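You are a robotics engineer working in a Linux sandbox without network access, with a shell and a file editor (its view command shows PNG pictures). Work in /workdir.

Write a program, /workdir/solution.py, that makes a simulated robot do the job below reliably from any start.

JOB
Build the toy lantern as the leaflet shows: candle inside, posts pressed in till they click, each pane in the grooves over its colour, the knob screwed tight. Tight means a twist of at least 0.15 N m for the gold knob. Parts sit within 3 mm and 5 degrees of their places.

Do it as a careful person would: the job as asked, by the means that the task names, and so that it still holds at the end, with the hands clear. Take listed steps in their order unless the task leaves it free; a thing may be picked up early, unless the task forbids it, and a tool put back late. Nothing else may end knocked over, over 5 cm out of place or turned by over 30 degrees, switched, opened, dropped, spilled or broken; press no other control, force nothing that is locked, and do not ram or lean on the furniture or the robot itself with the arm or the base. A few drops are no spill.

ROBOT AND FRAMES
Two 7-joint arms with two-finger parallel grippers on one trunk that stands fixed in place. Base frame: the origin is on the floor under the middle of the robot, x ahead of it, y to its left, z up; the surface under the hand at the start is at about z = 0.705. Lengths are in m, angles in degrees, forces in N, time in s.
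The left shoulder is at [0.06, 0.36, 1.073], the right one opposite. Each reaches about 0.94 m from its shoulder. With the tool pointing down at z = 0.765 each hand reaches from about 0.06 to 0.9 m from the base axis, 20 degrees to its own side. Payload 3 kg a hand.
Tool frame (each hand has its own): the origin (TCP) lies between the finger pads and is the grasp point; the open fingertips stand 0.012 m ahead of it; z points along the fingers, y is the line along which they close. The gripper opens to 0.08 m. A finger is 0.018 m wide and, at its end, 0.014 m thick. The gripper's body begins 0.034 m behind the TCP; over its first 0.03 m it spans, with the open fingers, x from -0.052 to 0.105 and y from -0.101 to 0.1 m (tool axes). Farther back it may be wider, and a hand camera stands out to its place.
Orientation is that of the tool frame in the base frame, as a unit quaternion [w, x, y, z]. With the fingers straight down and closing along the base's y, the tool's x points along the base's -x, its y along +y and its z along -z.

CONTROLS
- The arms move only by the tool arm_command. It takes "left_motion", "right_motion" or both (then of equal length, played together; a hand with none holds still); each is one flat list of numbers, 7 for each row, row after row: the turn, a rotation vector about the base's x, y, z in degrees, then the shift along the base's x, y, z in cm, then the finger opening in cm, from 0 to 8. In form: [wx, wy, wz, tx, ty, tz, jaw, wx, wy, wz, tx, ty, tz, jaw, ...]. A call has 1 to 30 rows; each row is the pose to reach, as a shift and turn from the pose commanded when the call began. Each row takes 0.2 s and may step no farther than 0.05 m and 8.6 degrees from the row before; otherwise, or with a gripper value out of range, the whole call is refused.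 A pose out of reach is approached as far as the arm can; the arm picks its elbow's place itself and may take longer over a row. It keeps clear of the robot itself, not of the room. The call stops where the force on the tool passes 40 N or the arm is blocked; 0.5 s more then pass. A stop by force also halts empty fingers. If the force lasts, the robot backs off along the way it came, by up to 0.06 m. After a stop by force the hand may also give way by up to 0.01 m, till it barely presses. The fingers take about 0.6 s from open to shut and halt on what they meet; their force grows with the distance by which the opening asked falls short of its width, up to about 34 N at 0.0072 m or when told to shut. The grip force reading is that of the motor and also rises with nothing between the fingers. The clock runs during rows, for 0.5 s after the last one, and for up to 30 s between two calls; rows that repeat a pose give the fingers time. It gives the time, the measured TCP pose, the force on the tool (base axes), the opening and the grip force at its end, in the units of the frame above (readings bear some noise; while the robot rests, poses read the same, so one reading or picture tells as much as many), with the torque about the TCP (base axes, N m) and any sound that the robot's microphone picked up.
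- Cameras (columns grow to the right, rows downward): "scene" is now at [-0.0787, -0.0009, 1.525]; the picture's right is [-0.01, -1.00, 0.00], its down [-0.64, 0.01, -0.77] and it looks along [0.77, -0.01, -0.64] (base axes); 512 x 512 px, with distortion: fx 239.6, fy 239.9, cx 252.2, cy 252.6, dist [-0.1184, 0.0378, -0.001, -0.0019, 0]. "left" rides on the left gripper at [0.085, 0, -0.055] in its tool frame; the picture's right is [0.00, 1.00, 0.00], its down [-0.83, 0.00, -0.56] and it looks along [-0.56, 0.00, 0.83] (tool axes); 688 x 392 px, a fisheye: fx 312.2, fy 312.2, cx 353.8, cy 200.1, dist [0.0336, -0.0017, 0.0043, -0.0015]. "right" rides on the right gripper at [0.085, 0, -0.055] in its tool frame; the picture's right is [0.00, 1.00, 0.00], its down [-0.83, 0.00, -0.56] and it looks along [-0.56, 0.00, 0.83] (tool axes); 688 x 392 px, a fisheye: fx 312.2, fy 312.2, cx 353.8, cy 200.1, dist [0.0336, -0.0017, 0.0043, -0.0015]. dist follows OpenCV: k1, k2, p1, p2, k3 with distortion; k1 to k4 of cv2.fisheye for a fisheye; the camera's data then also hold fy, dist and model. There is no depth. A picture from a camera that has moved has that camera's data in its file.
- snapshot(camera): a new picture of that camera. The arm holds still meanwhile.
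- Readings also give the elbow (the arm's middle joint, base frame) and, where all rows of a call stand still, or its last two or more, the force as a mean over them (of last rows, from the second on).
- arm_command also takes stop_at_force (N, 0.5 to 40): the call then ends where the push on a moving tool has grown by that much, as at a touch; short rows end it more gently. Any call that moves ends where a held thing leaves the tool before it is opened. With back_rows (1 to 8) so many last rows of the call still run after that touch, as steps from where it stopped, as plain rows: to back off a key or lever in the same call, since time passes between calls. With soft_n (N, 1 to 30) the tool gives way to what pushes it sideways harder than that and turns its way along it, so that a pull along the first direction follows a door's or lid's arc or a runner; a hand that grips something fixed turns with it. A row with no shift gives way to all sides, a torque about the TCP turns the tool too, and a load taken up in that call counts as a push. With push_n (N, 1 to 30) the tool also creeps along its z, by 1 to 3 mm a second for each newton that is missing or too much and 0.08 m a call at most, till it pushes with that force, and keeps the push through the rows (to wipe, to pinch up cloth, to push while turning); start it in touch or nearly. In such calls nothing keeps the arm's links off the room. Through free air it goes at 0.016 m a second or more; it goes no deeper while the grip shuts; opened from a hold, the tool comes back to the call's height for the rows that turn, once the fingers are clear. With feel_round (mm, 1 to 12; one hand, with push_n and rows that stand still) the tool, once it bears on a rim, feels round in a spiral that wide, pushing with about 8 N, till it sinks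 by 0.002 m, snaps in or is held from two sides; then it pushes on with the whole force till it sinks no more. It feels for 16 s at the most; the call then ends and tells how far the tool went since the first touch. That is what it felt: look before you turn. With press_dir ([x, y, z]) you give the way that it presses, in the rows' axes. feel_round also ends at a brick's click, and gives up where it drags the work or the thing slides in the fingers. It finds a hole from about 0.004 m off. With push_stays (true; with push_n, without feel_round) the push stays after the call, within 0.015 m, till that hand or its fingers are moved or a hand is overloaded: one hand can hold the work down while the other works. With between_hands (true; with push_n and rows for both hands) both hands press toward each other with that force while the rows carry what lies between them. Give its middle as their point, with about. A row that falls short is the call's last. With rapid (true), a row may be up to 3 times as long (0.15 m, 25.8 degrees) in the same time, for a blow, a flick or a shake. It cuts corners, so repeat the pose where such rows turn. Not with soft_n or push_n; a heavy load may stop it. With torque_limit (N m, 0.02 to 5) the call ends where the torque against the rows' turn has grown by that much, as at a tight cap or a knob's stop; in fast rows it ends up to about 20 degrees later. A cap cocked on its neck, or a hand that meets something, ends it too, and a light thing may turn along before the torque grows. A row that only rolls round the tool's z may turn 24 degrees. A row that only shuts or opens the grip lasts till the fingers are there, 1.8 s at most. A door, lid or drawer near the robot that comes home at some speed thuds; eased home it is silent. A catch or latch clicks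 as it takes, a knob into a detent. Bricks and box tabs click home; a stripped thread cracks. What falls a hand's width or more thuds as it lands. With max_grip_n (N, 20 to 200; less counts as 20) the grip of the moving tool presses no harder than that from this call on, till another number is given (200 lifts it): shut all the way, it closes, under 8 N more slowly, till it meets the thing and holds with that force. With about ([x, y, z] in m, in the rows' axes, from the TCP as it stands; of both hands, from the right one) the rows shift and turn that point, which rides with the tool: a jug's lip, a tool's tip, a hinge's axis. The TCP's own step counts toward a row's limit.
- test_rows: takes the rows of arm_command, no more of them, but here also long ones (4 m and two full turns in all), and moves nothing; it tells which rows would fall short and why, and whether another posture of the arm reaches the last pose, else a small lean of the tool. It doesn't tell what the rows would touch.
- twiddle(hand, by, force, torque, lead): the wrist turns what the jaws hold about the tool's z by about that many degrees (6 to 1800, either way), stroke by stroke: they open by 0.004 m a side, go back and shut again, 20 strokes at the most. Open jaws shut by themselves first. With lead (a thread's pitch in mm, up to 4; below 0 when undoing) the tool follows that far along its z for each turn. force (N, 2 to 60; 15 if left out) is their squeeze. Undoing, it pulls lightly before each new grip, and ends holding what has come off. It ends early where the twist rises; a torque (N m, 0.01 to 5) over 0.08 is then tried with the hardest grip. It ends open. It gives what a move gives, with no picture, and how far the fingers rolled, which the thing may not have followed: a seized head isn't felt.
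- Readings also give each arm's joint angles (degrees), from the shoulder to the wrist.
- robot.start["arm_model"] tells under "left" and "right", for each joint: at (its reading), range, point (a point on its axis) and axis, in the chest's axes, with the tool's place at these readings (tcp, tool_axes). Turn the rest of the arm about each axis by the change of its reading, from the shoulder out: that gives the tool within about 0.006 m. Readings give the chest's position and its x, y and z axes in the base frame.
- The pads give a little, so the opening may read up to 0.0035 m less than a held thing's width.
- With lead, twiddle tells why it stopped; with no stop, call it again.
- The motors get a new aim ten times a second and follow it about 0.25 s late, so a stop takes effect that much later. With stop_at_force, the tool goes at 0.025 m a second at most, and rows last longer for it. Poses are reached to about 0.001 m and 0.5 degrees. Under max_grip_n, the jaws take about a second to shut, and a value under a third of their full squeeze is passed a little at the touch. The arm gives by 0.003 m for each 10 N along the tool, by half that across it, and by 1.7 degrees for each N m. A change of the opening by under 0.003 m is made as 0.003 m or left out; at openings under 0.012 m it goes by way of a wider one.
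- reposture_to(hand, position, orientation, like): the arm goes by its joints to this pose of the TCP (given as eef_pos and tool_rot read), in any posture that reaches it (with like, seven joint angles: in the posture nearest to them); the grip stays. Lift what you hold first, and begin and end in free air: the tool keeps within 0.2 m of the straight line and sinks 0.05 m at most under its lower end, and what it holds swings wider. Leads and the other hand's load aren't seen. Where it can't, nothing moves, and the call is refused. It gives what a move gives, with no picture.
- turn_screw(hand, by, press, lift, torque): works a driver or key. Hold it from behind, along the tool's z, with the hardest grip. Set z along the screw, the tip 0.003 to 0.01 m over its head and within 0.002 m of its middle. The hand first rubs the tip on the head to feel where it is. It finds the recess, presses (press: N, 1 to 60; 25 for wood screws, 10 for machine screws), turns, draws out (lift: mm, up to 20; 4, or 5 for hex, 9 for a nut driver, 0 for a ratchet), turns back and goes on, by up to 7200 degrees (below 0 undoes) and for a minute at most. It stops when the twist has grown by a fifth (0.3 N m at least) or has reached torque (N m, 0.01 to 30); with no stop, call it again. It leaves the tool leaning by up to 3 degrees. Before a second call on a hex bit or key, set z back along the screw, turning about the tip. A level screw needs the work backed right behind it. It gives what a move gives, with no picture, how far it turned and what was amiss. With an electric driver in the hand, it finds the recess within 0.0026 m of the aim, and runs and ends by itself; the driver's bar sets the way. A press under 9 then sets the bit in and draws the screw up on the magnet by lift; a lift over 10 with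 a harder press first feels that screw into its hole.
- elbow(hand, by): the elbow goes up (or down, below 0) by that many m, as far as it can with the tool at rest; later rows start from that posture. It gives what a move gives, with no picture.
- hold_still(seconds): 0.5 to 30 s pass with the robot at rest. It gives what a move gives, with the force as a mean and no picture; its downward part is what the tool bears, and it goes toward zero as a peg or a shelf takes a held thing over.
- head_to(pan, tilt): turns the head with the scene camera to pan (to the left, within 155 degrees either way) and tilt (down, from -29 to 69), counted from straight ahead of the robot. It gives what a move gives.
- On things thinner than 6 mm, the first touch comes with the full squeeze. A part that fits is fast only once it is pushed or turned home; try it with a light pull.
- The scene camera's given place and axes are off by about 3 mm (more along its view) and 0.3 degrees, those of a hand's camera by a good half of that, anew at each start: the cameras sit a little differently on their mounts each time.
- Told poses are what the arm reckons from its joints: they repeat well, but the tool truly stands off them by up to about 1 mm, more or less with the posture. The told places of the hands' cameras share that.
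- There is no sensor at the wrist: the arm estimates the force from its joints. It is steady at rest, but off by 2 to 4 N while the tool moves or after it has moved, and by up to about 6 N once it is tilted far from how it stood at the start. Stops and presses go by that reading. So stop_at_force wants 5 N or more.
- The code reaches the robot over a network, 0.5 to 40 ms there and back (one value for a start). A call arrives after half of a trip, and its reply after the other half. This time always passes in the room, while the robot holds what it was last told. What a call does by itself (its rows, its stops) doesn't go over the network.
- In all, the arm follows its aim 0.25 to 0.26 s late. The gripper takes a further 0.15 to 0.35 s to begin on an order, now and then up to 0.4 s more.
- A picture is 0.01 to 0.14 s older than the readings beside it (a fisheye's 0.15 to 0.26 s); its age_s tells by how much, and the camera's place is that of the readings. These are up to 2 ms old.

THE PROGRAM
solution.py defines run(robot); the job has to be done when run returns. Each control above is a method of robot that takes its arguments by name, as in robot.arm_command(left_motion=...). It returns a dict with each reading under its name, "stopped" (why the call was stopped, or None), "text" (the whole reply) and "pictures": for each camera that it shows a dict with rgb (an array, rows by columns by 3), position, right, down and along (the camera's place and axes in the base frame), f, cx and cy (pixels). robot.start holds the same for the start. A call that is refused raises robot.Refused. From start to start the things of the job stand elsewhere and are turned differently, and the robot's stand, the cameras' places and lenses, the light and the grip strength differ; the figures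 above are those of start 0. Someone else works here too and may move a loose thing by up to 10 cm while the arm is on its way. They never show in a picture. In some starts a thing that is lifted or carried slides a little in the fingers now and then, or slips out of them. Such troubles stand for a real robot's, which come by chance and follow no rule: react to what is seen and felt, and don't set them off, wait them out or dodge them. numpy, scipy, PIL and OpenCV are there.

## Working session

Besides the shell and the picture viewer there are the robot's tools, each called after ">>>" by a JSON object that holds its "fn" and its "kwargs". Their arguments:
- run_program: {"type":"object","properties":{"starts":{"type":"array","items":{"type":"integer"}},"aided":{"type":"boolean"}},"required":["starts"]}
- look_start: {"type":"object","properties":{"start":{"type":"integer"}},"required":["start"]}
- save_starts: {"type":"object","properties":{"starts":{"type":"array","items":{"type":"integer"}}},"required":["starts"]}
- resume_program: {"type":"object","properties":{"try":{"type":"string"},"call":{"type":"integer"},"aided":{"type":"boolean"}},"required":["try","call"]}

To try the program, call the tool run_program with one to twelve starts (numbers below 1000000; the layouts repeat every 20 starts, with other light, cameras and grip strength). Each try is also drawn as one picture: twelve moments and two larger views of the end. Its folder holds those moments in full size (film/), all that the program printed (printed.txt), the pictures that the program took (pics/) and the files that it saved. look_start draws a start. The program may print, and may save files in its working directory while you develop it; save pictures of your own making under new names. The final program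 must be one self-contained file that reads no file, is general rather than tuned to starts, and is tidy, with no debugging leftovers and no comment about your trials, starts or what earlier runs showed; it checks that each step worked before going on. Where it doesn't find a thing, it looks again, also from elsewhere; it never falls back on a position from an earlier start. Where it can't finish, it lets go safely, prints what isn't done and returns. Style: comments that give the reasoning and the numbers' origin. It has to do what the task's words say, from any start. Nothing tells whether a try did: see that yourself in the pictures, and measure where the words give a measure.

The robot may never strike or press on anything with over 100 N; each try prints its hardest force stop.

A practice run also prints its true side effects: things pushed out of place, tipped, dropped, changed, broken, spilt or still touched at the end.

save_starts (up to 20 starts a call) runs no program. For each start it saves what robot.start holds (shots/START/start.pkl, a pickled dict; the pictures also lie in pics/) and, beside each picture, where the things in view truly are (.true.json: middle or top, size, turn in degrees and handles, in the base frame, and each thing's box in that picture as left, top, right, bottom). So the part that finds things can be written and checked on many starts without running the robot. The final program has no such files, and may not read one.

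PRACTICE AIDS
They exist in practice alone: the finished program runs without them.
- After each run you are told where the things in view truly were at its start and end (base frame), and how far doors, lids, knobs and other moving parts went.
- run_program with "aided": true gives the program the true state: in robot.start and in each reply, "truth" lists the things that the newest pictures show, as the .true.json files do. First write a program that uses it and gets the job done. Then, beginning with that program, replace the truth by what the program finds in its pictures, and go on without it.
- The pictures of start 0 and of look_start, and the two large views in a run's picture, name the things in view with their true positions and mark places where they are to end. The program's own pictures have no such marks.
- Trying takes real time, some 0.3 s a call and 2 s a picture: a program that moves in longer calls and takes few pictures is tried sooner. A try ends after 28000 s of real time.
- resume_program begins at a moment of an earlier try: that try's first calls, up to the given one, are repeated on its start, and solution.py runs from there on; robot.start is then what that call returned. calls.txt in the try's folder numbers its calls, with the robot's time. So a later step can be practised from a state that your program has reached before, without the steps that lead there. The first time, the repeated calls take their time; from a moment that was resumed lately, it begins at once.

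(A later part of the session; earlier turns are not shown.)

```bash
cd /workdir && sed -n 1,345p src/e_job.py
```

```text
# ---------------------------------------------------------------- the job

SURVEY = ((0.46, 0.12), (0.66, 0.12), (0.66, 0.42), (0.46, 0.42))  # mirrored for the right hand
SURVEY_Z = 1.02  # over the leaflet, the tallest thing within reach
PITCH, TURNS = 1.25 * MM, 6  # the knob's thread: 7.5 mm from where it takes to the seat
TIGHT = 0.15  # N m, as the job asks
SCREW_GRASP = 16 * MM  # high on the knob: fingertips that slide down past its lower edge can catch there
SETTLE = 3  # rows at rest before a picture, which is up to 0.26 s older than the readings
HAND_OVER = 400  # the trouble of passing a part from hand to hand: as much as a lean of 35 degrees
LOW_ELBOW = 1.10  # at about shoulder height the elbow has swung far out, and goes on to sink to the table
SLIDE = 31 * MM  # room kept under a carried part, which may slide down the pads this far before it drops


class Job:
    def __init__(self, robot):
        self.hands = [Hand(robot, "left"), Hand(robot, "right")]
        self.scene = Scene()
        self.turned = 0  # how far the knob has run down its thread, in degrees
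        # A push keeps the light lantern from turning along with the knob (each newton is good for
        # 0.02 N m) but takes from the pads' hold on it, so each try at tightening has another.
        self.pushes = itertools.cycle((12, 9.5, 14))

    # ------------------------------------------------------------ getting about

    def other(self, hand):
        return self.hands[hand is self.hands[0]]

    def cruise(self, hand, tool):
        """The TCP's height at which the hand, turned like this, and its part clear everything."""
        depth = 18 * MM - (hand_points(0.08, 0.08) @ tool[2, :3]).min()
        if hand.holds:
            points = carry(hand.grip, hand.holds.kind.points)
            depth = max(depth, SLIDE + 5 * MM - (points @ tool[2, :3]).min())
        return self.scene.top() + depth

    def fly(self, hand, target, rest=0):
        """Up, across and down, if the arm can. Tells whether it got there."""
        z = max(self.cruise(hand, hand.now), self.cruise(hand, target))
        corners = [at_height(each, z) for each in (hand.now, target) if each[2, 3] < z - MM]
        return hand.reaches(*corners, target) and hand.go(*corners, target, rest=rest)

    def park(self, hand, aside=0.42, height=SURVEY_Z):
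        """Take the hand to its own side. An arm that is stuck, or whose elbow has sagged, goes by its joints."""
        spot = tool_at([0.46, aside * hand.side, height], 0, 15)
        if not self.fly(hand, spot) or hand.elbow[2] < LOW_ELBOW:
            hand.go(at_height(hand.now, height))
            hand.reposture(spot)
        return alike(hand.now, spot, 0.02)

    def travel(self, hand, target, rest=SETTLE):
        """Fly to the target with the other hand out of the way."""
        other = self.other(hand)
        aside = max(0.42, target[1, 3] * other.side + 0.32)
        clear = other.holds or (other.now[1, 3] * other.side > aside - 0.04 and other.now[2, 3] > SURVEY_Z - 0.03)
        if not clear and not self.park(other, aside):
            raise FellShort(other)
        if hand.elbow[2] > LOW_ELBOW and self.fly(hand, target, rest):
            return
        if not (self.park(hand) and self.fly(hand, target, rest)):  # the way may be open from there
            hand.avoid(target)
            raise FellShort(hand)

    # ------------------------------------------------------------ looking

    def pictures(self, hand, tools):
        """A view from each of these poses that the hand can reach."""
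        views = []
        for tool in tools:
            with contextlib.suppress(FellShort):
                self.travel(hand, tool)
                views.append(hand.look())
        return views

    def survey(self, attempt=0):
        """Pictures of the whole table by every empty hand, as (hand, view), each attempt from other places."""
        ahead, aside = ((0, 0), (-0.04, -0.16), (0.06, -0.08))[attempt % 3]
        views = []
        for hand in sorted(self.hands[::-1], key=lambda each: not each.holds):
            if hand.holds:
                self.park(hand)
            else:
                hand.jaw = 0.08
                tools = [tool_at([x + ahead, (y + aside) * hand.side, SURVEY_Z], 0, 15) for x, y in SURVEY]
                views += [(hand, view) for view in self.pictures(hand, tools)]
        return views

    def find_lantern(self):
        """Survey the table, from other places if need be, till the lantern is found."""
        for attempt in range(3):
            views = self.survey(attempt)
            if self.scene.find_lantern([view for _, view in views]):
                return views
        raise GiveUp("the lantern's base is not to be seen")

    def look_again(self, attempt=0):
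        """Find the lantern and the loose parts anew."""
        scene, views = self.scene, [view for _, view in self.survey(attempt)]
        scene.find_lantern(views)
        if attempt % 4 == 0:  # a close look can err too
            scene.disproved.clear()
        scene.find_parts(views)
        for part in [part for part in scene.loose if not on_floor(part.kind, part.place)]:
            if not self.study(part):
                scene.loose.remove(part)
                scene.disproved.append(part)

    def study(self, part):
        """Look closely at a fallen part, from three sides: one picture doesn't tell how high it lies.

        Tells whether it is there."""
        spot = (part.place @ part.kind.middle)[:2, 3]
        hand = min(self.hands, key=lambda each: (bool(each.holds), -each.side * spot[1]))
        height = self.cruise(hand, tool_at(UP, 0)) + 15 * MM
        views = self.pictures(hand, [hand.eased(tool_at([*spot, height], yaw * hand.side)) for yaw in (-80, -20, 40)])
        place, share = refine(part.kind, part.place, views, self.scene.near(part.place, but=part))
        if len(views) > 1 and share > 0.45:
            part.place = place
        return share > 0.45

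    def begin(self):
        """Find the base, measure on it how each camera sits, then find the parts."""
        views = self.find_lantern()
        for hand in self.hands[::-1]:
            for _ in range(3):
                close = self.pictures(hand, [tool_at(self.scene.base[:3, 3] + 0.14 * UP, yaw * hand.side)
                                             for yaw in (0, 45, -45)])
                base, share = calibrate(hand, close, self.scene.base) if len(close) > 1 else (None, 0)
                if share > 0.7:
                    self.scene.base = base
                    break
                hand.mount = np.zeros(6)
                views = self.find_lantern()
            else:
                raise GiveUp("the cameras could not be checked on the base")
        for hand, view in views:
            view.set_mount(hand.mount)
        views = [view for _, view in views]
        for attempt in (1, 2, None):
            if self.scene.find_parts(views) or attempt is None:
                break
            views += [view for _, view in self.survey(attempt)]
        self.scene.find_leaflet(views)
        self.scene.remember(views)

    def see_lantern(self, view, shape, shift, others=()):
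        """Update the lantern's pose from a picture. Tells whether it is there."""
        scene = self.scene
        guess = pose([*scene.base[:2, 3], BASE_Z], turn(z=yaw_of(scene.base)))
        base, share = fit(shape, guess, [view], (shift, shift, 1, 0.1, 0.1, shift / 2),
                          (12, 6, 3, 2) if shift > 2 else (4, 2), others)
        if share > 0.45:  # it stands on the table: a fit that rises further has followed a roof that is off its pins
            scene.base = at_height(base, min(base[2, 3], BASE_Z + 1.5 * MM))
        return share > 0.45

    def see_grip(self, hand, view):
        """Check how the part lies in the fingers, held upright: its weight may have drawn it down the pads."""
        part, others = hand.holds.part, self.scene.near(hand.now)
        frame = pose(view.tool[:3, 3], turn(z=hand.yaw(view.tool)))  # y along the closing line, z up
        shape = moved(part.kind.shape, inverse(frame) @ view.tool @ hand.grip)
        if part.kind is POST:  # its top, close under the gripper's body, is needed to tell how it has swung
            del view.hand[0]
        if part.kind in PANES:  # seen edge on, it shows only how it leans sideways
            found, _ = fit(shape, frame, [view], (0.3, 0.2, 0.4, 0.3, 0.2, 0.5), (4, 2), others)
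        else:
            spread = np.array([1.2, 0.4, 1, 0.3, 0.5, part.kind.period > 0])
            found, share = fit(shape, frame, [view], spread, (6, 3, 2), others)
            swings = part.kind is POST or not part.upright()  # one is long, the other was carried askew
            spread += [3 * swings, 0, 5, 0, 5 * swings, 0]
            slid, slid_share = fit(shape, frame, [view], spread, (24, 12, 6, 3, 2), others)
            if slid_share > share + 0.04:
                found = slid
        hand.grip = inverse(view.tool) @ found @ inverse(frame) @ view.tool @ hand.grip

    # ------------------------------------------------------------ picking

    def fetch(self, kind, place):
        """Take a part of this kind out of its rack or off the table, and return the hand that holds it."""
        misses = 0
        for attempt in range(12):
            parts = [part for part in self.scene.loose if part.kind is kind]
            hand, grasp = self.choose_grasp(parts, place)
            planned = grasp and grasp.tool()
            with contextlib.suppress(FellShort):  # the next choice avoids that pose
                movable = [part for part in parts if not (part.upright() and kind in (POST, *PANES))]  # not in a rack
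                if movable and (not grasp or misses >= 2):
                    print(f"The {kind.name} can't be gripped where it is: trying to draw it clear.")
                    misses = 0
                    self.drag_clear(movable[attempt % len(movable)], place)
                elif grasp and self.sight(hand, grasp):
                    if not alike(planned, grasp.tool(), 12 * MM, 10) or \
                            trouble(hand, grasp.tool(), grasp, self.scene.relief(grasp.part)) >= TOO_MUCH:
                        continue  # it stands otherwise than it seemed to from afar
                    if not self.grip(hand, grasp):
                        misses += 1
                    elif holder := self.lift(hand, place):
                        return holder
                print(f"Looking for the {kind.name} again.")
                self.look_again(attempt)
        raise GiveUp(f"no {kind.name} could be found and picked up")

    def lift(self, hand, place):
        """Raise the part just gripped. Returns the hand that then holds it upright, or None if it was set down."""
        grasp = hand.holds
        self.scene.loose.remove(grasp.part)
        hand.rise(24 * MM)
        if not grasp.handed_on:
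            return hand
        if not grasp.only_moved and (taker := self.hand_on(hand, place)):
            return taker
        grasp.part.place = self.spare_place(hand)
        self.put_back(hand)
        return None

    def drag_clear(self, part, place):
        """Press on a part that the fingers can't get round, and draw it to where they can."""
        scene = self.scene
        relief = scene.relief(part)
        choices = [(trouble(hand, press.tool(), press, relief) + hand.intruding(press.tool()) + 4 * abs(press.along) / MM,
                    hand, press) for hand in self.hands for press in part.presses()]
        cost, hand, press = min(choices, key=lambda each: each[0])
        if cost >= TOO_MUCH or not self.sight(hand, press):
            return
        scene.loose.remove(part)
        spot, cloud = press.spot(), part.cloud()
        # A post that meets something with one end swings round under the fingers, and goes on.
        middle = cloud[np.linalg.norm(cloud - spot, axis=1) < 28 * MM]
        for points in (cloud, middle) if part.kind is POST else (cloud,):
            ways = relief.open_ways(points, carry(press.tool(), hand_points(press.width, press.opening)))
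            ends = [part.drawn_by(way, relief) for way in ways if scene.on_table(spot + way, spot)]
            if grasp := self.choose_grasp(ends, place)[1]:
                break
        if ends:
            # Where no pull is enough, it goes toward the robot: there is most room on that side.
            end, start = grasp.part if grasp else min(ends, key=lambda each: each.place[0, 3]), hand.now[2, 3]
            hand.sink(shifted(press.tool(), -5 * MM * UP))
            hand.drag(((end.place - part.place) @ part.kind.middle)[:3, 3] * [1, 1, 0])
            hand.go(at_height(hand.now, start), step=8 * MM)

    def choose_seat(self, hand, grasp, grip, place, relief):
        """Of the part's turns that look alike in its place, the one easiest for the hand, after its trouble."""
        kind = grasp.kind
        liked = hand.middle + 110 if kind is KNOB else None  # with room for a first stroke
        seats = [place @ pose(rotation=turn(z=yaw)) for yaw in range(0, 360, kind.period or 15)]
        tools = [shifted(self.scene.base @ each @ inverse(grip), kind.short * UP) for each in seats]
        return min(((trouble(hand, tool, grasp, relief, liked), each) for tool, each in zip(tools, seats)),
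                   key=lambda each: each[0])

    def choose_grasp(self, parts, place):
        """The empty hand and its grasp on one of the parts that are easiest, both where that is and where it goes.

        Both are None if there is no room for the fingers round any of the parts."""
        at_lantern, at_seat = self.scene.relief(), {}
        busy = [(box(None, *each), hand.now) for hand in self.hands if hand.holds for each in hand_boxes(hand.width, hand.width)]

        def seat_trouble(hand, grasp):
            if grasp.handed_on:  # where the other hand can't get to the seat, this one can still bring the part nearer
                from_above = Grasp(Part(grasp.kind, pose()), 0, 0, grasp.kind.grasp)
                return HAND_OVER + min(seat_trouble(self.other(hand), from_above), 3 * HAND_OVER)
            return self.choose_seat(hand, grasp, inverse(grasp.tool()) @ grasp.part.place, place, at_lantern)[0]

        choices = [(TOO_MUCH, None, None)]
        for part in parts:
            relief = self.scene.relief(part, busy)
            for hand, grasp in itertools.product([hand for hand in self.hands if not hand.holds], part.grasps()):
                tool, key = grasp.tool(), (hand, part.upright(), grasp.lean, grasp.height)
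                if key not in at_seat:
                    at_seat[key] = seat_trouble(hand, grasp)
                choices.append((trouble(hand, tool, grasp, relief) + hand.intruding(tool) + at_seat[key]
                                + HAND_OVER * (grasp.shallow + 2 * grasp.only_moved), hand, grasp))
        return min(choices, key=lambda each: each[0])[1:]

    def sight(self, hand, grasp):
        """Look at the part from aside, then from just over it till two looks agree. False if it is gone.

        A fallen part has been studied already: the hand only goes over it."""
        part, kind, tool = grasp.part, grasp.kind, grasp.tool()
        hand.jaw, standing = grasp.opening, on_floor(kind, part.place)
        if standing and kind is not POST:  # a post shows its turn best face on
            tool = pose(tool[:3, 3], turn(z=np.copysign(35, hand.middle - hand.yaw(tool))) @ tool[:3, :3])
        self.travel(hand, hand.eased(backed(tool, self.cruise(hand, tool) + 15 * MM)))
        if not standing:
            self.hover(hand, grasp)
            return True
        views = []
        for _ in range(4):
            before, others = part.place, self.scene.near(part.place, but=part)
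            views = [*views[-1:], hand.look()]
            found, _ = refine(kind, before, views, others)
            standing = on_floor(kind, found)
            _, share = fit(kind.shape, found, views[-1:], slack(kind, 0.7, 1, standing), (3, 2), others)
            if share < (0.5 if standing else 0.7):  # a fit that was free to tilt finds something anywhere
                return False
            part.place = found
            if len(views) > 1 and alike(before, found, 5.5 * MM, 6):
                return True
            self.hover(hand, grasp)
        return False

    def hover(self, hand, grasp):
        """Bring the hand over the part, with the fingertips 15 mm clear of it."""
        over = drawn(grasp.tool(), grasp.part.heights().max() + 27 * MM)
        above = at_height(over, max(hand.now[2, 3], over[2, 3]))
        if not (hand.reaches(above, over, grasp.tool()) and hand.go(above) and hand.sink(over, 12, rest=SETTLE)):
            hand.avoid(over)
            raise FellShort(hand)

    def grip(self, hand, grasp):
        """Sink onto the part under the hand and shut the fingers. False if they miss it."""
        tool, start = grasp.tool(), hand.now[2, 3]
        hand.go(drawn(tool, start - 5 * MM), rest=1)
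        # With little to take hold of, the fingers go on till they touch the table or a rim.
        hand.sink(drawn(tool, tool[2, 3] - 5 * MM * (grasp.by_edges or grasp.shallow)), 8, rest=1)
        if hand.now[2, 3] < tool[2, 3] + 3 * MM:
            hand.set_jaw(0)
        if hand.jaw > 0 or abs(hand.width - grasp.width) > 3 * MM:
            hand.set_jaw(grasp.opening)
            hand.go(drawn(hand.now, start), step=0.01)
            for each, yaw in itertools.product(self.hands, (0, 180)):  # the next try closes along another line
                each.avoid(tool @ pose(rotation=turn(z=yaw)), 0.01)
            return False
        # The pads centre the part between them and turn its flats their way.
        held = inverse(hand.now) @ grasp.part.place
        nominal = inverse(tool) @ grasp.part.place
        swing = turn_of(held[:3, :3] @ nominal[:3, :3].T)[1]
        slide = (held @ inverse(nominal))[:3, 3] * [1, 0, 1]
        hand.holds, hand.grip = grasp, pose(slide, turn(y=swing)) @ nominal
        return True

    def hand_on(self, giver, place):
        """Hold a toppled part upright before the robot, and take it from above with the other hand.

        Returns that hand, or None if it didn't get the part."""
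        kind, toppled = giver.holds.kind, giver.holds.part
        if giver.grip[0, 2] > 0:  # a pane's end that is nearer the camera becomes its foot
            giver.grip, toppled.place = upended(kind, giver.grip), upended(kind, toppled.place)
        level = pose([0.55, 0, 0], giver.grip[:3, :3].T)  # both arms reach there with room at their joints
        level = pose(level[:3, 3], turn(z=-110 * giver.side - giver.yaw(level)) @ level[:3, :3])
        with contextlib.suppress(FellShort):
            self.travel(giver, at_height(level, self.cruise(giver, level)))
            part = Part(kind, giver.now @ giver.grip)
            taker, grasp = self.choose_grasp([part], place)
            if not grasp:
                return None
```

```bash
cd /workdir && sed -n 345,700p src/e_job.py
```

```text
                return None
            taker.jaw = grasp.opening
            over = at_height(grasp.tool(), part.heights().max() + 32 * MM)
            aside = pose(over[:3, 3] + 30 * MM * UP, turn(z=-30 * taker.side * (kind in PANES)) @ over[:3, :3])
            self.park(taker, height=aside[2, 3])
            views = self.pictures(taker, [aside, over])
            # The giver's pads hold it square, but it may have swung or slid between them.
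            closing = np.abs(giver.grip[1, :3])
            part.place, share = fit(kind.shape, part.place, views, (*(3 - 2 * closing), *(0.3 + 2.7 * closing)),
                                    others=placed(fingers(giver.width), giver.now))
            if len(views) == 2 and share > 0.4 and self.grip(taker, grasp):
                opening, giver.holds = giver.holds.opening, None
                giver.set_jaw(opening)
                giver.go(giver.now @ pose(-0.08 * UP), step=0.02)
                part.place = self.spare_place(taker)
                return taker
            taker.rise(0.06)
        return None

    def spare_place(self, hand):
        """A clear place near the lantern where this hand can set its part down, and both can take it the other way round."""
        scene, part, relief = self.scene, hand.holds.part, self.scene.relief()
        middle = (part.place @ part.kind.middle)[:3, 3]

        def awkwardness(spot):
            place = shifted(part.place, [*(spot - middle)[:2], TRAY_Z + 2 * MM - part.heights().min()])
            tool = place @ inverse(hand.grip)
            turned = pose(tool[:3, 3], turn(z=180) @ tool[:3, :3])
            other_way = sum(min(trouble(each, turned, hand.holds, relief), TOO_MUCH) for each in self.hands)
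            return (not scene.on_table(spot, scene.base[:3, 3]), relief.room(carry(place, part.kind.points)) != 16,
                    trouble(hand, tool, hand.holds, relief) + other_way), place

        spots = [scene.base[:3, 3] + radius * turn(z=yaw)[:, 0] for radius in (0.16, 0.22, 0.28) for yaw in range(0, 360, 15)]
        return min(map(awkwardness, spots), key=lambda each: each[0])[1]

    def put_back(self, hand):
        """Set the part down where it was taken, or at its spare place, so that it can be taken anew."""
        part = hand.holds.part
        print(f"The {part.kind.name} is set down again.")
        self.travel(hand, shifted(part.place @ inverse(hand.grip), (SLIDE + 20 * MM) * UP))
        if part.kind is POST and part.upright():  # its hole in the rack has to be found like a socket
            self.see_grip(hand, hand.look())
            self.enter(hand, part.place @ inverse(hand.grip))
        hand.sink(shifted(part.place @ inverse(hand.grip), -2 * MM * UP), 8)
        self.let_go(hand)
        self.scene.loose.append(part)

    def let_go(self, hand):
        """Open in two steps, so as not to flick the part, and draw the fingers off it."""
        grasp, hand.holds = hand.holds, None
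        hand.set_jaw(min(hand.width + 5 * MM, 0.08))
        hand.set_jaw(grasp.opening)
        hand.rise(max(grasp.kind.top - grasp.kind.grasp, 0) + 22 * MM, rest=SETTLE)

    # ------------------------------------------------------------ putting in

    def aim(self, hand, place):
        """Bring the part over its seat, measuring the lantern and the grip on the way.

        Returns the tool's pose with the part seated, or None if it can't get there as it is held."""
        kind, scene = hand.holds.kind, self.scene
        broad = kind is ROOF  # it hides what lies under it, so it is held aside at first
        for _ in range(5):
            cost, chosen = self.choose_seat(hand, hand.holds, hand.grip, place, scene.relief())
            if cost == np.inf:
                break

            def seated():
                return scene.base @ chosen @ inverse(hand.grip)

            high = backed(seated(), self.cruise(hand, seated()))
            aside = high[:3, 1] * np.sign(-high[:3, 1] @ hand.outward(high))
            views = self.pictures(hand, [hand.eased(shifted(high, 0.16 * broad * aside))])
            if not views:
                hand.avoid(high)
                continue
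            self.see_grip(hand, views[0])
            if not self.see_lantern(views[0], scene.lantern, 6, hand.load()):
                self.find_lantern()
                continue
            hover = shifted(seated(), (kind.entry + SLIDE) * UP)
            above = at_height(hover, max(hover[2, 3], hand.now[2, 3]))
            if not (hand.reaches(above, seated()) and hand.go(above, hover, rest=SETTLE)):
                hand.avoid(hover)
                continue
            view = hand.look()
            self.see_grip(hand, view)
            if broad or self.see_lantern(view, scene.lantern, 2, hand.load()):
                return seated()
        return None

    def enter(self, hand, seated):
        """Start the part into its hole or grooves or onto the rod, feeling for it if it is blocked."""
        kind, rim = hand.holds.kind, seated[2, 3] + hand.holds.kind.entry
        hand.clicked, self.turned = False, 0
        over = at_height(seated, rim + 2.5 * MM)
        # The joints settle up to 0.5 mm off, so the aim is mended just over the rim.
        free = hand.sink(over, 8, rest=2) and (apart(hand.now, over) < 0.4 * MM or hand.sink(over, rest=2))
        if free:
            hand.sink(at_height(seated, rim - min(kind.entry + 3 * MM, 14 * MM)))
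        touch = hand.now[2, 3]
        if touch > rim + 6 * MM:  # it has slid in the fingers, and feeling round would only twist it there
            return False
        # The knob's thread stops it 3.5 mm down the rod, too little to tell without feeling round.
        entered = max(rim - {KNOB: 2, POST: 6}.get(kind, 3) * MM, touch - 2.8 * MM)
        if (touch > entered or kind is KNOB) and not hand.clicked:
            hand.play([hand.now] * 3, push_n=8, feel_round=3)
        return hand.clicked or hand.now[2, 3] <= entered

    def press_home(self, hand, seated):
        """Take a part that has entered the rest of the way down. Tells whether it may be let go."""
        kind = hand.holds.kind
        if kind is KNOB:
            self.start_thread(hand, seated)
            return True
        end = seated[2, 3] + (kind.short or -3 * MM)
        if hand.now[2, 3] > end + 5 * MM and not hand.clicked:
            hand.sink(at_height(hand.now, end), 8)
        if kind is POST:
            for force in (12, 20, 30):
                if not hand.clicked:
                    hand.play([hand.now] * 8, push_n=force)
            return hand.clicked
        if hand.now[2, 3] > end + 5 * MM:
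            hand.play([hand.now] * 10, push_n=10)
        return kind not in PANES or hand.now[2, 3] < end + kind.entry / 2  # else it may have missed a groove

    def holds_fast(self, hand, seated):
        """Draw the part back by 6 mm. If the lantern comes along with a post, or the roof with the knob,
        the part is in after all and is set down again."""
        kind, scene = hand.holds.kind, self.scene
        if kind is KNOB:
            self.start_thread(hand, seated)
        start = hand.now
        hand.unload()
        hand.go(shifted(start, 6 * MM * UP), step=4 * MM, rest=SETTLE)
        if kind not in (POST, KNOB):
            return False
        shape = scene.lantern if kind is POST else moved(ROOF.shape, seat(0, 0, 100))
        found, share = fit(shape, shifted(scene.base, 3 * MM * UP), [hand.look()], (2, 2, 4, 1, 1, 15), others=hand.load())
        if (found @ inverse(scene.base) @ start)[2, 3] - start[2, 3] < 3 * MM and share > 0.4:
            return False
        hand.sink(shifted(start, -2 * MM * UP))
        return True

    def put_in(self, hand, place):
        """Some tries at getting the part home. If it won't go, it is put back to be taken anew.

        A post's foot finds its socket only from within its bevel, 1.5 mm. Farther off it sticks and the post
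        swings between the pads, so the later tries aim a little farther from the camera, and nearer.
        A pane has one try: it is seen edge on, so that a swing can't be measured and mended."""
        for aside in {POST: (0, 1.5, -1.5), RED_PANE: (0,), YELLOW_PANE: (0,)}.get(hand.holds.kind, (0, 0)):
            seated = self.aim(hand, place)
            if seated is None:
                hand.avoid(hand.holds.tool(), 0.01)
                break
            seated = shifted(seated, aside * MM * np.cross(seated[:3, 1], UP))
            if (self.enter(hand, seated) and self.press_home(hand, seated)) or self.holds_fast(hand, seated):
                return True
        self.put_back(hand)
        return False

    def take_again(self, kind, place):
        """Grip, with the tool upright, a part that stands at this place in the lantern but isn't home."""
        scene = self.scene
        part, relief = Part(kind, scene.base @ place), scene.relief()
        hand, grasp = min(((hand, grasp) for hand in self.hands for grasp in part.grasps() if grasp.lean == 0),
                          key=lambda each: trouble(each[0], each[1].tool(), each[1], relief))
        hand.jaw = grasp.opening
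        self.travel(hand, at_height(grasp.tool(), part.heights().max() + 32 * MM))
        self.see_lantern(hand.look(), scene.lantern + moved(kind.shape, place), 3)
        part.place = scene.base @ place
        if not self.grip(hand, grasp):
            raise Slipped(hand)
        return hand

    # ------------------------------------------------------------ the knob

    def start_thread(self, hand, seated):
        """Centre the knob on the rod and give it a first 40 degrees."""
        hand.go(at_height(seated, hand.now[2, 3]), push_n=6)
        self.turned -= hand.roll(-40, 8, push_n=6)

    def screw(self, hand):
        """Run the knob down its thread in strokes of the wrist, and tighten it. Tells whether it is tight."""
        seated = np.array([*hand.now[:2, 3], BASE_Z + STEPS[-1][1][2, 3] + SCREW_GRASP])
        hand.twists.clear()  # their zero drifts with the arm's posture
        while (free := TURNS * 360 - 25 - self.turned) > 5:
            if hand.stroke() < 35:
                self.regrip(hand, seated)
            self.turned += max(-hand.roll(-min(hand.stroke(), free), push_n=6), 5)
        while len(hand.twists) < 30:  # too few to tell that zero
            self.regrip(hand, seated)
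        tight = self.tighten(hand, seated, np.median(hand.twists), next(self.pushes))
        hand.play([pose(hand.now[:3, 3], turn(z=3) @ hand.now[:3, :3])] * 6, push_n=6)  # take the strain off
        hand.unload()
        return tight

    def regrip(self, hand, seated):
        """Open, turn the wrist back as far as it goes and take the knob again."""
        middle = seated + max(TURNS - self.turned / 360, 0) * PITCH * UP
        hand.unload()
        knob, hand.holds = hand.holds, None
        hand.set_jaw(knob.opening)
        hand.go(tool_at(middle + 3 * MM * UP, hand.yaw(hand.now)))
        hand.roll(hand.middle + SWING - hand.yaw(hand.now))
        hand.go(tool_at(middle, hand.middle + SWING))
        hand.holds = knob
        hand.set_jaw(0)

    def tighten(self, hand, seated, zero, push):
        """Turn on in steps of 15 degrees till the knob resists, then of 2. Tells whether it held against TIGHT.

        Each move shifts the twist's reading by chance, by some 0.085 N m, so the mean of eight or more
        must pass TIGHT by twice its own scatter. After 30 small steps the pads or the lantern are only
        slipping, which would walk the knob out of the fingers."""
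        twists = []
        while self.turned < (TURNS + 2.5) * 360 and len(twists) < 30:
            if hand.now[2, 3] < seated[2] - 2 * MM or (hand.stroke() < 80 and not twists):  # the pads have slid down
                if twists:
                    break
                self.regrip(hand, seated)
            step = 2 if twists else 15
            hand.play([pose(hand.now[:3, 3], turn(z=-step * share) @ hand.now[:3, :3]) for share in (0.5, 1, 1)], push_n=push)
            self.turned += step
            twists.append(hand.twists[-1] - zero)
            if np.mean(twists) < 0.6 * TIGHT:  # it still runs freely
                twists = []
            if self.turned > TURNS * 360 + 35 and \
                    any(np.mean(twists[-n:]) > TIGHT + 2 * 0.085 / n ** 0.5 for n in range(8, len(twists) + 1)):
                return True
        return False

    # ------------------------------------------------------------ checking

    def inspect(self, hand, kind, place):
        """How high the part stands over its seat, or None if it isn't there, seen from up to three sides."""
        scene = self.scene
        seat_now = scene.base @ place
        x, y = (seat_now - scene.base)[:2, 3]
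        # A pane has been seen edge on so far: it is looked at from across the lantern.
        yaws = np.degrees(np.arctan2(y, x)) + np.array([-40, 40]) if kind in PANES else hand.middle + np.array([0, 90])
        height = max(seat_now[2, 3] + kind.top + 42 * MM, self.cruise(hand, tool_at(UP, 0)))
        liked = (hand.yaw(hand.now) + hand.middle) / 2
        tools = sorted((tool_at([*seat_now[:2, 3], height], yaw) for yaw in yaws), key=lambda each: abs(hand.yaw(each) - liked))
        for tool in [None] * bool(kind not in PANES and apart(hand.now, seat_now) < 30 * MM) + tools:
            for view in [hand.look()] if tool is None else self.pictures(hand, [tool]):
                self.see_lantern(view, scene.lantern + moved(kind.shape, place), 3)
                want, fits = scene.base @ place, []
                for gap in np.arange(0, kind.entry + MM, 7 * MM):
                    if not fits or fits[0][1] < 0.8:
                        fits.append(fit(kind.shape, shifted(want, gap * UP), [view], (0.5, 0.5, 3, 0.3, 0.3, 0.3),
                                        others=scene.near(want)))
                found, share = max(fits, key=lambda each: each[1] + 0.1 * (each is fits[0]))
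                if share > 0.5 and apart(found, want) < 3 * MM:
                    return found[2, 3] - want[2, 3]
        return 0.0 if kind is POST and hand.clicked else None  # the click tells enough

    def trace(self, hand, kind, place):
        """How high the part that the hand let go or lost stands over its seat, or None if it is elsewhere."""
        scene = self.scene
        near = apart(hand.now, scene.base @ place) < 30 * MM  # else it can't have dropped into its place
        gap = self.inspect(hand, kind, place) if near else None
        if gap is None:
            print(f"The {kind.name} is not seen in its place: looking for it.")
            self.look_again()
            if near and scene.lacks(kind):  # it may be the lantern that has shifted
                gap = self.inspect(hand, kind, place)
        return gap

    def work_on(self, hand, place, gap, spiral):
        """Press or screw on a part that was taken again so high over its seat. Tells whether that ended well."""
        if hand.holds.kind is KNOB:
            self.turned = min(self.turned, (TURNS + 1.5 - gap / PITCH) * 360)  # the gap is known to 1.5 turns
            return self.screw(hand)
        hand.clicked = False
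        hand.play([hand.now] * 3, push_n=10, feel_round=spiral)
        self.press_home(hand, self.scene.base @ place @ inverse(hand.grip))
        hand.unload()
        return True

    def build_in(self):
        """Fetch the next part, put it into its place and work on it, till it is seen to sit there."""
        gap, spirals = None, [3, 6, 9]
        for _ in range(9):
            try:
                if gap is None:
                    kind, place = self.scene.next_step()
                    hand = self.fetch(kind, place)
                    if not self.put_in(hand, place):
                        continue
                    # A leaning hand can't screw: it lets go, and the knob is taken again.
                    done = kind is not KNOB or (tilt_of(hand.now) > 178 and self.screw(hand))
                else:
                    hand = self.take_again(kind, shifted(place, max(gap, 0) * UP))
                    done = self.work_on(hand, place, gap, spirals.pop(0))
                self.let_go(hand)
            except Slipped as slip:
                print(f"The {kind.name} slipped out of the fingers.")
                hand, done = slip.args[0], kind not in (POST, KNOB)
                hand.clicked = False
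                hand.set_jaw(min(kind.width + 18 * MM, 0.08))
            gap = self.trace(hand, kind, place)
            if gap is not None and done and gap < 2.5 * MM:
                self.scene.add(kind, place)
                return
            if gap is not None and (not spirals or (kind is KNOB and done)):
                break
        if gap is None:
            raise GiveUp(f"the {kind.name} doesn't stay in the fingers or won't go into its place")
        raise GiveUp(f"the {kind.name} is in its place, but " + ("won't go home" if done else "doesn't prove tight"))

    def build(self):
        self.begin()
        while self.scene.todo:
            self.build_in()

    def clear_away(self):
        """Put down what is still held, and take both hands away."""
        for hand in self.hands:
            with contextlib.suppress(FellShort, Slipped):
                if hand.holds:
                    self.put_back(hand)
            self.park(hand)


def run(robot):
    job = Job(robot)
    try:
        job.build()
        print("The lantern is built and its knob is tight.")
    except (GiveUp, robot.Refused) as reason:
        missing = ", ".join(kind.name for kind, _ in job.scene.todo)
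        print(f"Not finished: {reason}. Not built in: {missing}.")
    job.clear_away()
```

```bash
cd /workdir && cat src/c_hand.py
```

```text
# ---------------------------------------------------------------- moving

class Slipped(Exception):
    """The part is no longer in the fingers of the hand that is named."""


class GiveUp(Exception):
    """The job can't be finished; the message says why."""


class FellShort(GiveUp):
    """The arm could not get to where it was sent."""

    def __init__(self, hand):
        super().__init__(f"the {hand.name} arm can't get to where it is needed")


# How far from the shoulder, seen from above, the wrist is at ease. Nearer, the elbow folds up to
# its stop (at 0.30 m) when the wrist passes shoulder height; at 0.80 m the arm is straight.
NEAREST, FARTHEST, STRETCHED = 0.345, 0.765, 0.80
SWING = 145  # degrees that the tool is turned to either side of its middle yaw; the last joint allows 164
TOO_MUCH = 5000  # trouble, as counted further down, that rules a grasp out


class Hand:
    """One arm with its gripper and camera. Poses are the tool's, in the base frame."""

    def __init__(self, robot, name):
        self.robot, self.name = robot, name
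        self.side = 1 if name == "left" else -1
        self.middle = -75 * self.side  # the yaw in the middle of the last joint's range
        self.mount = np.zeros(6)  # how the camera truly sits against its told place
        self.jaw = 0.08
        self.holds = None  # the grasp on the part in the fingers
        self.grip = None  # that part's pose in the tool frame
        self.clicked = False  # whether a click was heard since this was last cleared
        self.avoided = []  # poses that didn't work out, each with the distance to keep from it
        self.twists = []  # the readings of the torque about the vertical
        self.usual = list(robot.start[name + "_joint angles"])  # elbow up
        self.take_in(robot.start)

    def take_in(self, reply):
        w, x, y, z = reply[self.name + "_tool_rot"]
        self.now = pose(reply[self.name + "_eef_pos"], Rotation.from_quat([x, y, z, w]).as_matrix())
        self.force = np.array(reply[self.name + "_ft_force"])
        self.twists.append(reply[self.name + "_torque"][2])
        self.width = reply[self.name + "_grip_width"]
        self.elbow = np.array(reply[self.name + "_elbow"])
        self.halted = bool(reply.get("stopped")) or "out of reach" in reply["text"]
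        self.listen(reply)
        if self.holds and self.width < self.holds.width / 3:
            self.holds = None
            raise Slipped(self)

    def listen(self, reply):
        self.clicked |= "snap" in reply["text"] or "click" in reply["text"]

    def avoid(self, tool, distance=0.12):
        """Note a pose that was out of reach or blocked, so that others are preferred to it."""
        self.avoided.append((tool, distance))

    def load(self):
        """The pieces of the part in the fingers, as (piece, pose)."""
        return placed(self.holds.kind.shape, self.now @ self.grip) if self.holds else []

    def yaw(self, tool):
        """The tool's turn about the vertical (0: camera toward the robot), without a jump
        within the last joint's range."""
        closing = tool[:3, 1]
        return self.middle + wrap(np.degrees(np.arctan2(-closing[0], closing[1])) - self.middle)

    def stroke(self):
        """How many degrees the tool can still turn clockwise, seen from above."""
        return self.yaw(self.now) - self.middle + SWING

    def outward(self, tool, shoulder=1):
        """From the own shoulder (-1: the other) to the wrist, 0.21 m behind the TCP, seen from above."""
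        return (carry(tool, -0.21 * UP) - [0.06, 0.36 * self.side * shoulder, 0]) * [1, 1, 0]

    def intruding(self, tool):
        """The trouble of working on the other hand's side, which may well reach the same part."""
        inward = -self.side * tool[1, 3]
        return 200 * (inward > 0.03) + 100 * inward

    def eased(self, tool, least=NEAREST, most=FARTHEST):
        """The pose, shifted toward the shoulder or away from it as far as the arm needs."""
        outward = self.outward(tool)
        distance = np.linalg.norm(outward)
        return shifted(tool, unit(outward) * (np.clip(distance, least, most) - distance))

    def motion(self, poses):
        """These poses as the rows of a call. A turn runs on past 180 degrees without a jump."""
        rows, last = [], np.zeros(3)
        for each in poses:
            short = turn_of(each[:3, :3] @ self.now[:3, :3].T)
            last = min(short, short - 360 * unit(short), key=lambda way: np.linalg.norm(way - last))
            rows += [*last, *(100 * (each[:3, 3] - self.now[:3, 3])), 100 * self.jaw]
        return {self.name + "_motion": [round(float(value), 4) for value in rows]}

    def play(self, poses, **options):
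        """One arm_command through these poses, a row each. Pushes go straight down."""
        if "push_n" in options and tilt_of(self.now) < 178:
            options["press_dir"] = [0, 0, -1]
        self.take_in(self.robot.arm_command(**self.motion(poses), **options))

    def line(self, start, end, step):
        """Poses from start to end, at most step and 8 degrees apart: straight, but round the shoulder."""
        swing = self.yaw(end) - self.yaw(start)
        lean = turn_of((turn(z=swing) @ start[:3, :3]).T @ end[:3, :3])
        least = min(NEAREST, *np.linalg.norm([self.outward(start), self.outward(end)], axis=1))
        for count in itertools.count(int((abs(swing) + np.linalg.norm(lean)) / 8) + 1):
            poses = [pose(start[:3, 3] + s * (end - start)[:3, 3], turn(z=s * swing) @ start[:3, :3] @ turn(*(s * lean)))
                     for s in np.linspace(0, 1, count + 1)]
            poses = [self.eased(each, least, np.inf) for each in poses]
            if np.linalg.norm(np.diff(poses, axis=0)[:, :3, 3], axis=1).max() <= step or count > 100:
                return poses[1:]

    def path(self, targets, step=0.04):
        return [each for start, end in zip((self.now, *targets), targets) for each in self.line(start, end, step)]

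    def reaches(self, *targets):
        """Whether the arm can go through the targets, asked without moving."""
        poses = self.path(targets)
        poses = poses[::-((len(poses) + 29) // 30)][::-1]  # a test takes 30 rows too, but longer ones
        return "fall short" not in self.robot.test_rows(**self.motion(poses))["text"]

    def reposture(self, tool):
        """By the joints to this pose in free air, with the elbow up."""
        x, y, z, w = Rotation.from_matrix(tool[:3, :3]).as_quat()
        with contextlib.suppress(self.robot.Refused):
            self.take_in(self.robot.reposture_to(hand=self.name, position=tool[:3, 3].tolist(),
                                                 orientation=[w, x, y, z], like=self.usual))

    def go(self, *targets, step=0.04, rest=0, **options):
        """Through the targets, then so many rows at rest. Tells whether the tool got there."""
        poses = self.path(targets, step) + [targets[-1]] * rest
        # A call takes 30 rows, and its turns must stay well under 180 degrees.
        for chunk in np.array_split(np.array(poses), (len(poses) + 19) // 20):
            self.play(chunk, **options)
            if self.halted:
                return False
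        return True

    def rise(self, height, **options):
        return self.go(shifted(self.now, height * UP), step=8 * MM, **options)

    def unload(self):
        """Take back a push, which leaves the arm's aim 0.55 mm deeper for each newton."""
        self.rise(MM + max(self.force[2], 0) * 0.55 * MM)

    def sink(self, target, force=5, **options):
        """Down to the target, slowly, unless the tool touches something. Tells whether it got there."""
        return self.go(target, step=(2 if force <= 5 else 5) * MM, stop_at_force=force, **options)

    def drag(self, way):
        """Draw along what the tool rests on, in short pulls: fingers that slide off it would take the tray along."""
        self.play([self.now] * 3, push_n=7)
        level, count = self.now[2, 3], int(np.linalg.norm(way) / (12 * MM)) + 1
        for _ in range(count):
            if not self.go(shifted(self.now, way / count), step=3 * MM, push_n=7) or self.now[2, 3] < level - 2 * MM:
                break

    def roll(self, degrees, step=23, **options):
        """Turn about the vertical on the spot. Returns how far the tool really turned."""
        start, left = self.yaw(self.now), degrees
        while abs(left) > 0.5:
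            part = np.clip(left, -25 * step, 25 * step).clip(-160, 160)
            shares = np.arange(1, np.ceil(abs(part) / step) + 1) / np.ceil(abs(part) / step)
            left -= part
            self.play([pose(self.now[:3, 3], turn(z=s * part) @ self.now[:3, :3]) for s in shares], **options)
            if self.halted:
                break
        return self.yaw(self.now) - start

    def set_jaw(self, opening):
        self.jaw = opening
        self.play([self.now])

    def look(self):
        reply = self.robot.snapshot(camera=self.name)
        self.listen(reply)
        view = View(reply["pictures"][self.name], self.width, self.mount)
        self.now = view.tool  # told ten times finer than in the readings
        return view


def tool_at(position, yaw, lean=0):
    """The tool pointing down, or leaning about its closing line (above 0: away from its camera)."""
    return pose(position, turn(z=yaw) @ turn(y=lean) @ DOWN)


def at_height(tool, z):
    return shifted(tool, (z - tool[2, 3]) * UP)


def backed(tool, z):
    """The tool drawn back along its own axis to this height, so that it keeps its target in view."""
    return shifted(tool, tool[:3, 2] * (z - tool[2, 3]) / tool[2, 2])


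def drawn(tool, z):
    """The tool at this height, moved as steeply as it can be while a part slides between its fingers."""
    way = UP - tool[2, 1] * tool[:3, 1]
    return shifted(tool, way * (z - tool[2, 3]) / way[2])


def calibrate(hand, views, base):
    """Find how the hand's camera really sits, from views of the base with the tool turned.

    The cameras sit about 2 mm and 0.2 degrees off; the base lies level on the table."""
    edges = []
    for view in views:
        place, _ = fit(BASE.shape, base, [view], (10, 10, 5, 1, 1, 5))
        found = match_edges(view, BASE.shape, place, 2, ())
        edges.append(found[found[:, 7] > 0])
    base = pose([*base[:2, 3], BASE_Z], turn(z=yaw_of(base)))

    def residuals(x):
        return np.concatenate([misses(view, each, base @ nudge(x[:6]), view.told @ nudge(x[6:]))
                               for view, each in zip(views, edges)])

    x = np.zeros(12)
    spread = np.array([10 * MM, 10 * MM, 0.7 * MM, 0.1, 0.1, 5, 2 * MM, 2 * MM, 2 * MM, 0.2, 0.2, 0.2])
    for scale in (5, 1, 0.5):
        x = robust_solve(residuals, x, spread, scale)
    hand.mount = x[6:]
    return base @ nudge(x[:6]), np.mean(np.abs(residuals(x)) < 1)


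# ---------------------------------------------------------------- keeping clear

def hand_boxes(shut, opened):
    """Gripper, its motor, camera, wrist, and the fingers on their way between two openings, as x, y and z
    ranges in mm (tool frame)."""
    boxes = [((-32, 32), (-102, 102), (-70, -34)), ((-54, -20), (-19, 19), (-85, -44)),
             ((30, 113), (-16, 16), (-85, -48)), ((-50, 50), (-50, 50), (-130, -110)),
             ((-88, 88), (-88, 88), (-190, -180))]
    inner, outer = shut / MM / 2, opened / MM / 2
    for side in (-1, 1):
        boxes += [((-10, 10), (side * inner, side * (outer + 14)), (-10, 12)),
                  ((-12, 12), (side * inner, side * (outer + 27)), (-34, -10))]
    return boxes


@functools.cache
def hand_points(shut, opened):
    """Points 7 mm apart throughout those boxes."""
    return MM * np.concatenate([np.stack(np.meshgrid(*[np.linspace(a, b, int(abs(b - a) / 7) + 2) for a, b in each]),
                                         axis=-1).reshape(-1, 3) for each in hand_boxes(shut, opened)])


class Relief:
    """How high things stand round a point of the table, in 2 mm cells."""

    def __init__(self, things, middle):
        self.corner = middle[:2] - 0.3
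        self.heights = np.full((300, 300), TABLE_Z, np.float32)
        for piece, place in things:
            points = carry(place, piece.points)
            covered = cv2.fillConvexPoly(np.zeros((300, 300), np.uint8), cv2.convexHull(self.cells(points)), 1)
            rows, columns = np.nonzero(covered)
            faces = piece.faces @ inverse(place)
            faces = faces[faces[:, 2] > 0.2]  # those that look upward; steeper ones count as walls
            tops = -((np.column_stack([columns, rows]) * 2 * MM + self.corner) @ faces[:, :2].T + faces[:, 3]) / faces[:, 2]
            self.heights[rows, columns] = np.maximum(self.heights[rows, columns], tops.min(axis=1, initial=points[:, 2].max()))
        self.grown = {}

    def cells(self, points):
        return ((points[:, :2] - self.corner) / (2 * MM)).round().astype(np.int32)

    def touched(self, points, margin):
        """Which points would touch something if they were off sideways by so many mm."""
        if margin not in self.grown:
            disc = cv2.getStructuringElement(cv2.MORPH_ELLIPSE, (margin + 1, margin + 1))
            self.grown[margin] = cv2.dilate(self.heights, disc)
        columns, rows = self.cells(points).clip(0, 299).T
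        return points[:, 2] < self.grown[margin][rows, columns] + 1.5 * MM

    def room(self, points):
        """How many mm (up to 16) the points may be off sideways and still clear everything, or None."""
        return next((margin for margin in (16, 10, 6, 2, 0) if not self.touched(points, margin).any()), None)

    def bearing(self, points):
        """The height of the highest things under these points if those would bear their middle, else None."""
        cells = self.cells(points).clip(0, 299)
        heights = self.heights[cells[:, 1], cells[:, 0]]
        support = cv2.convexHull(cells[heights > heights.max() - 2 * MM])
        return heights.max() if cv2.pointPolygonTest(support, cells.mean(axis=0), True) > 2 else None

    def open_ways(self, part, hand):
        """The level shifts, up to 0.12 m, on which the points of a part and of the hand on it meet nothing new.

        Of the part only the leading edge counts: one that lies aslant rides up on what passes under that edge."""
        sides = ConvexHull(part[:, :2]).equations
        points = np.concatenate([part + 3 * MM * UP, hand])
        points = points[~self.touched(points, 0)]
        for yaw in range(0, 360, 15):
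            ahead = turn(z=yaw)[:, 0]
            leading = ((points + 8 * MM * ahead)[:, :2] @ sides[:, :2].T + sides[:, 2]).max(axis=1) > 0
            exposed = points[leading | (points[:, 2] > part[:, 2].max())]
            for length in range(3, 121, 3):
                if self.touched(exposed + length * MM * ahead, 0).any():
                    break
                if length in (6, 9, 12, 15, 21, 30, 42, 60, 84, 120):
                    yield length * MM * ahead


def trouble(hand, tool, grasp, relief, liked=None):
    """How awkward it is to sink to this pose from above, in degrees of wrist turn.

    Best is a pose with room round it, within easy reach, upright and near the yaw liked (else with
    the camera toward the robot)."""
    yaw = hand.yaw(tool)
    own, other = (np.linalg.norm(hand.outward(tool, shoulder)) for shoulder in (1, -1))
    room = relief.room(carry(tool, hand_points(grasp.width, grasp.opening)))
    crowding = {16: 0, 10: 60, 6: 160, 2: 400, 0: TOO_MUCH, None: np.inf}[room]
    strain = abs(yaw - (hand.middle / 3 if liked is None else liked)) + 1000 * (abs(yaw - hand.middle) > 150)
    reach = 25 * max(NEAREST - min(own, other), own - FARTHEST, 0) / MM + TOO_MUCH * (own > STRETCHED)
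    failed = any(alike(tool, at_height(each, tool[2, 3]), distance, 40) for each, distance in hand.avoided)
    lean = 180 - tilt_of(tool)
    return crowding + strain + reach + 10 * lean + lean ** 2 / 20 + 2000 * failed
```

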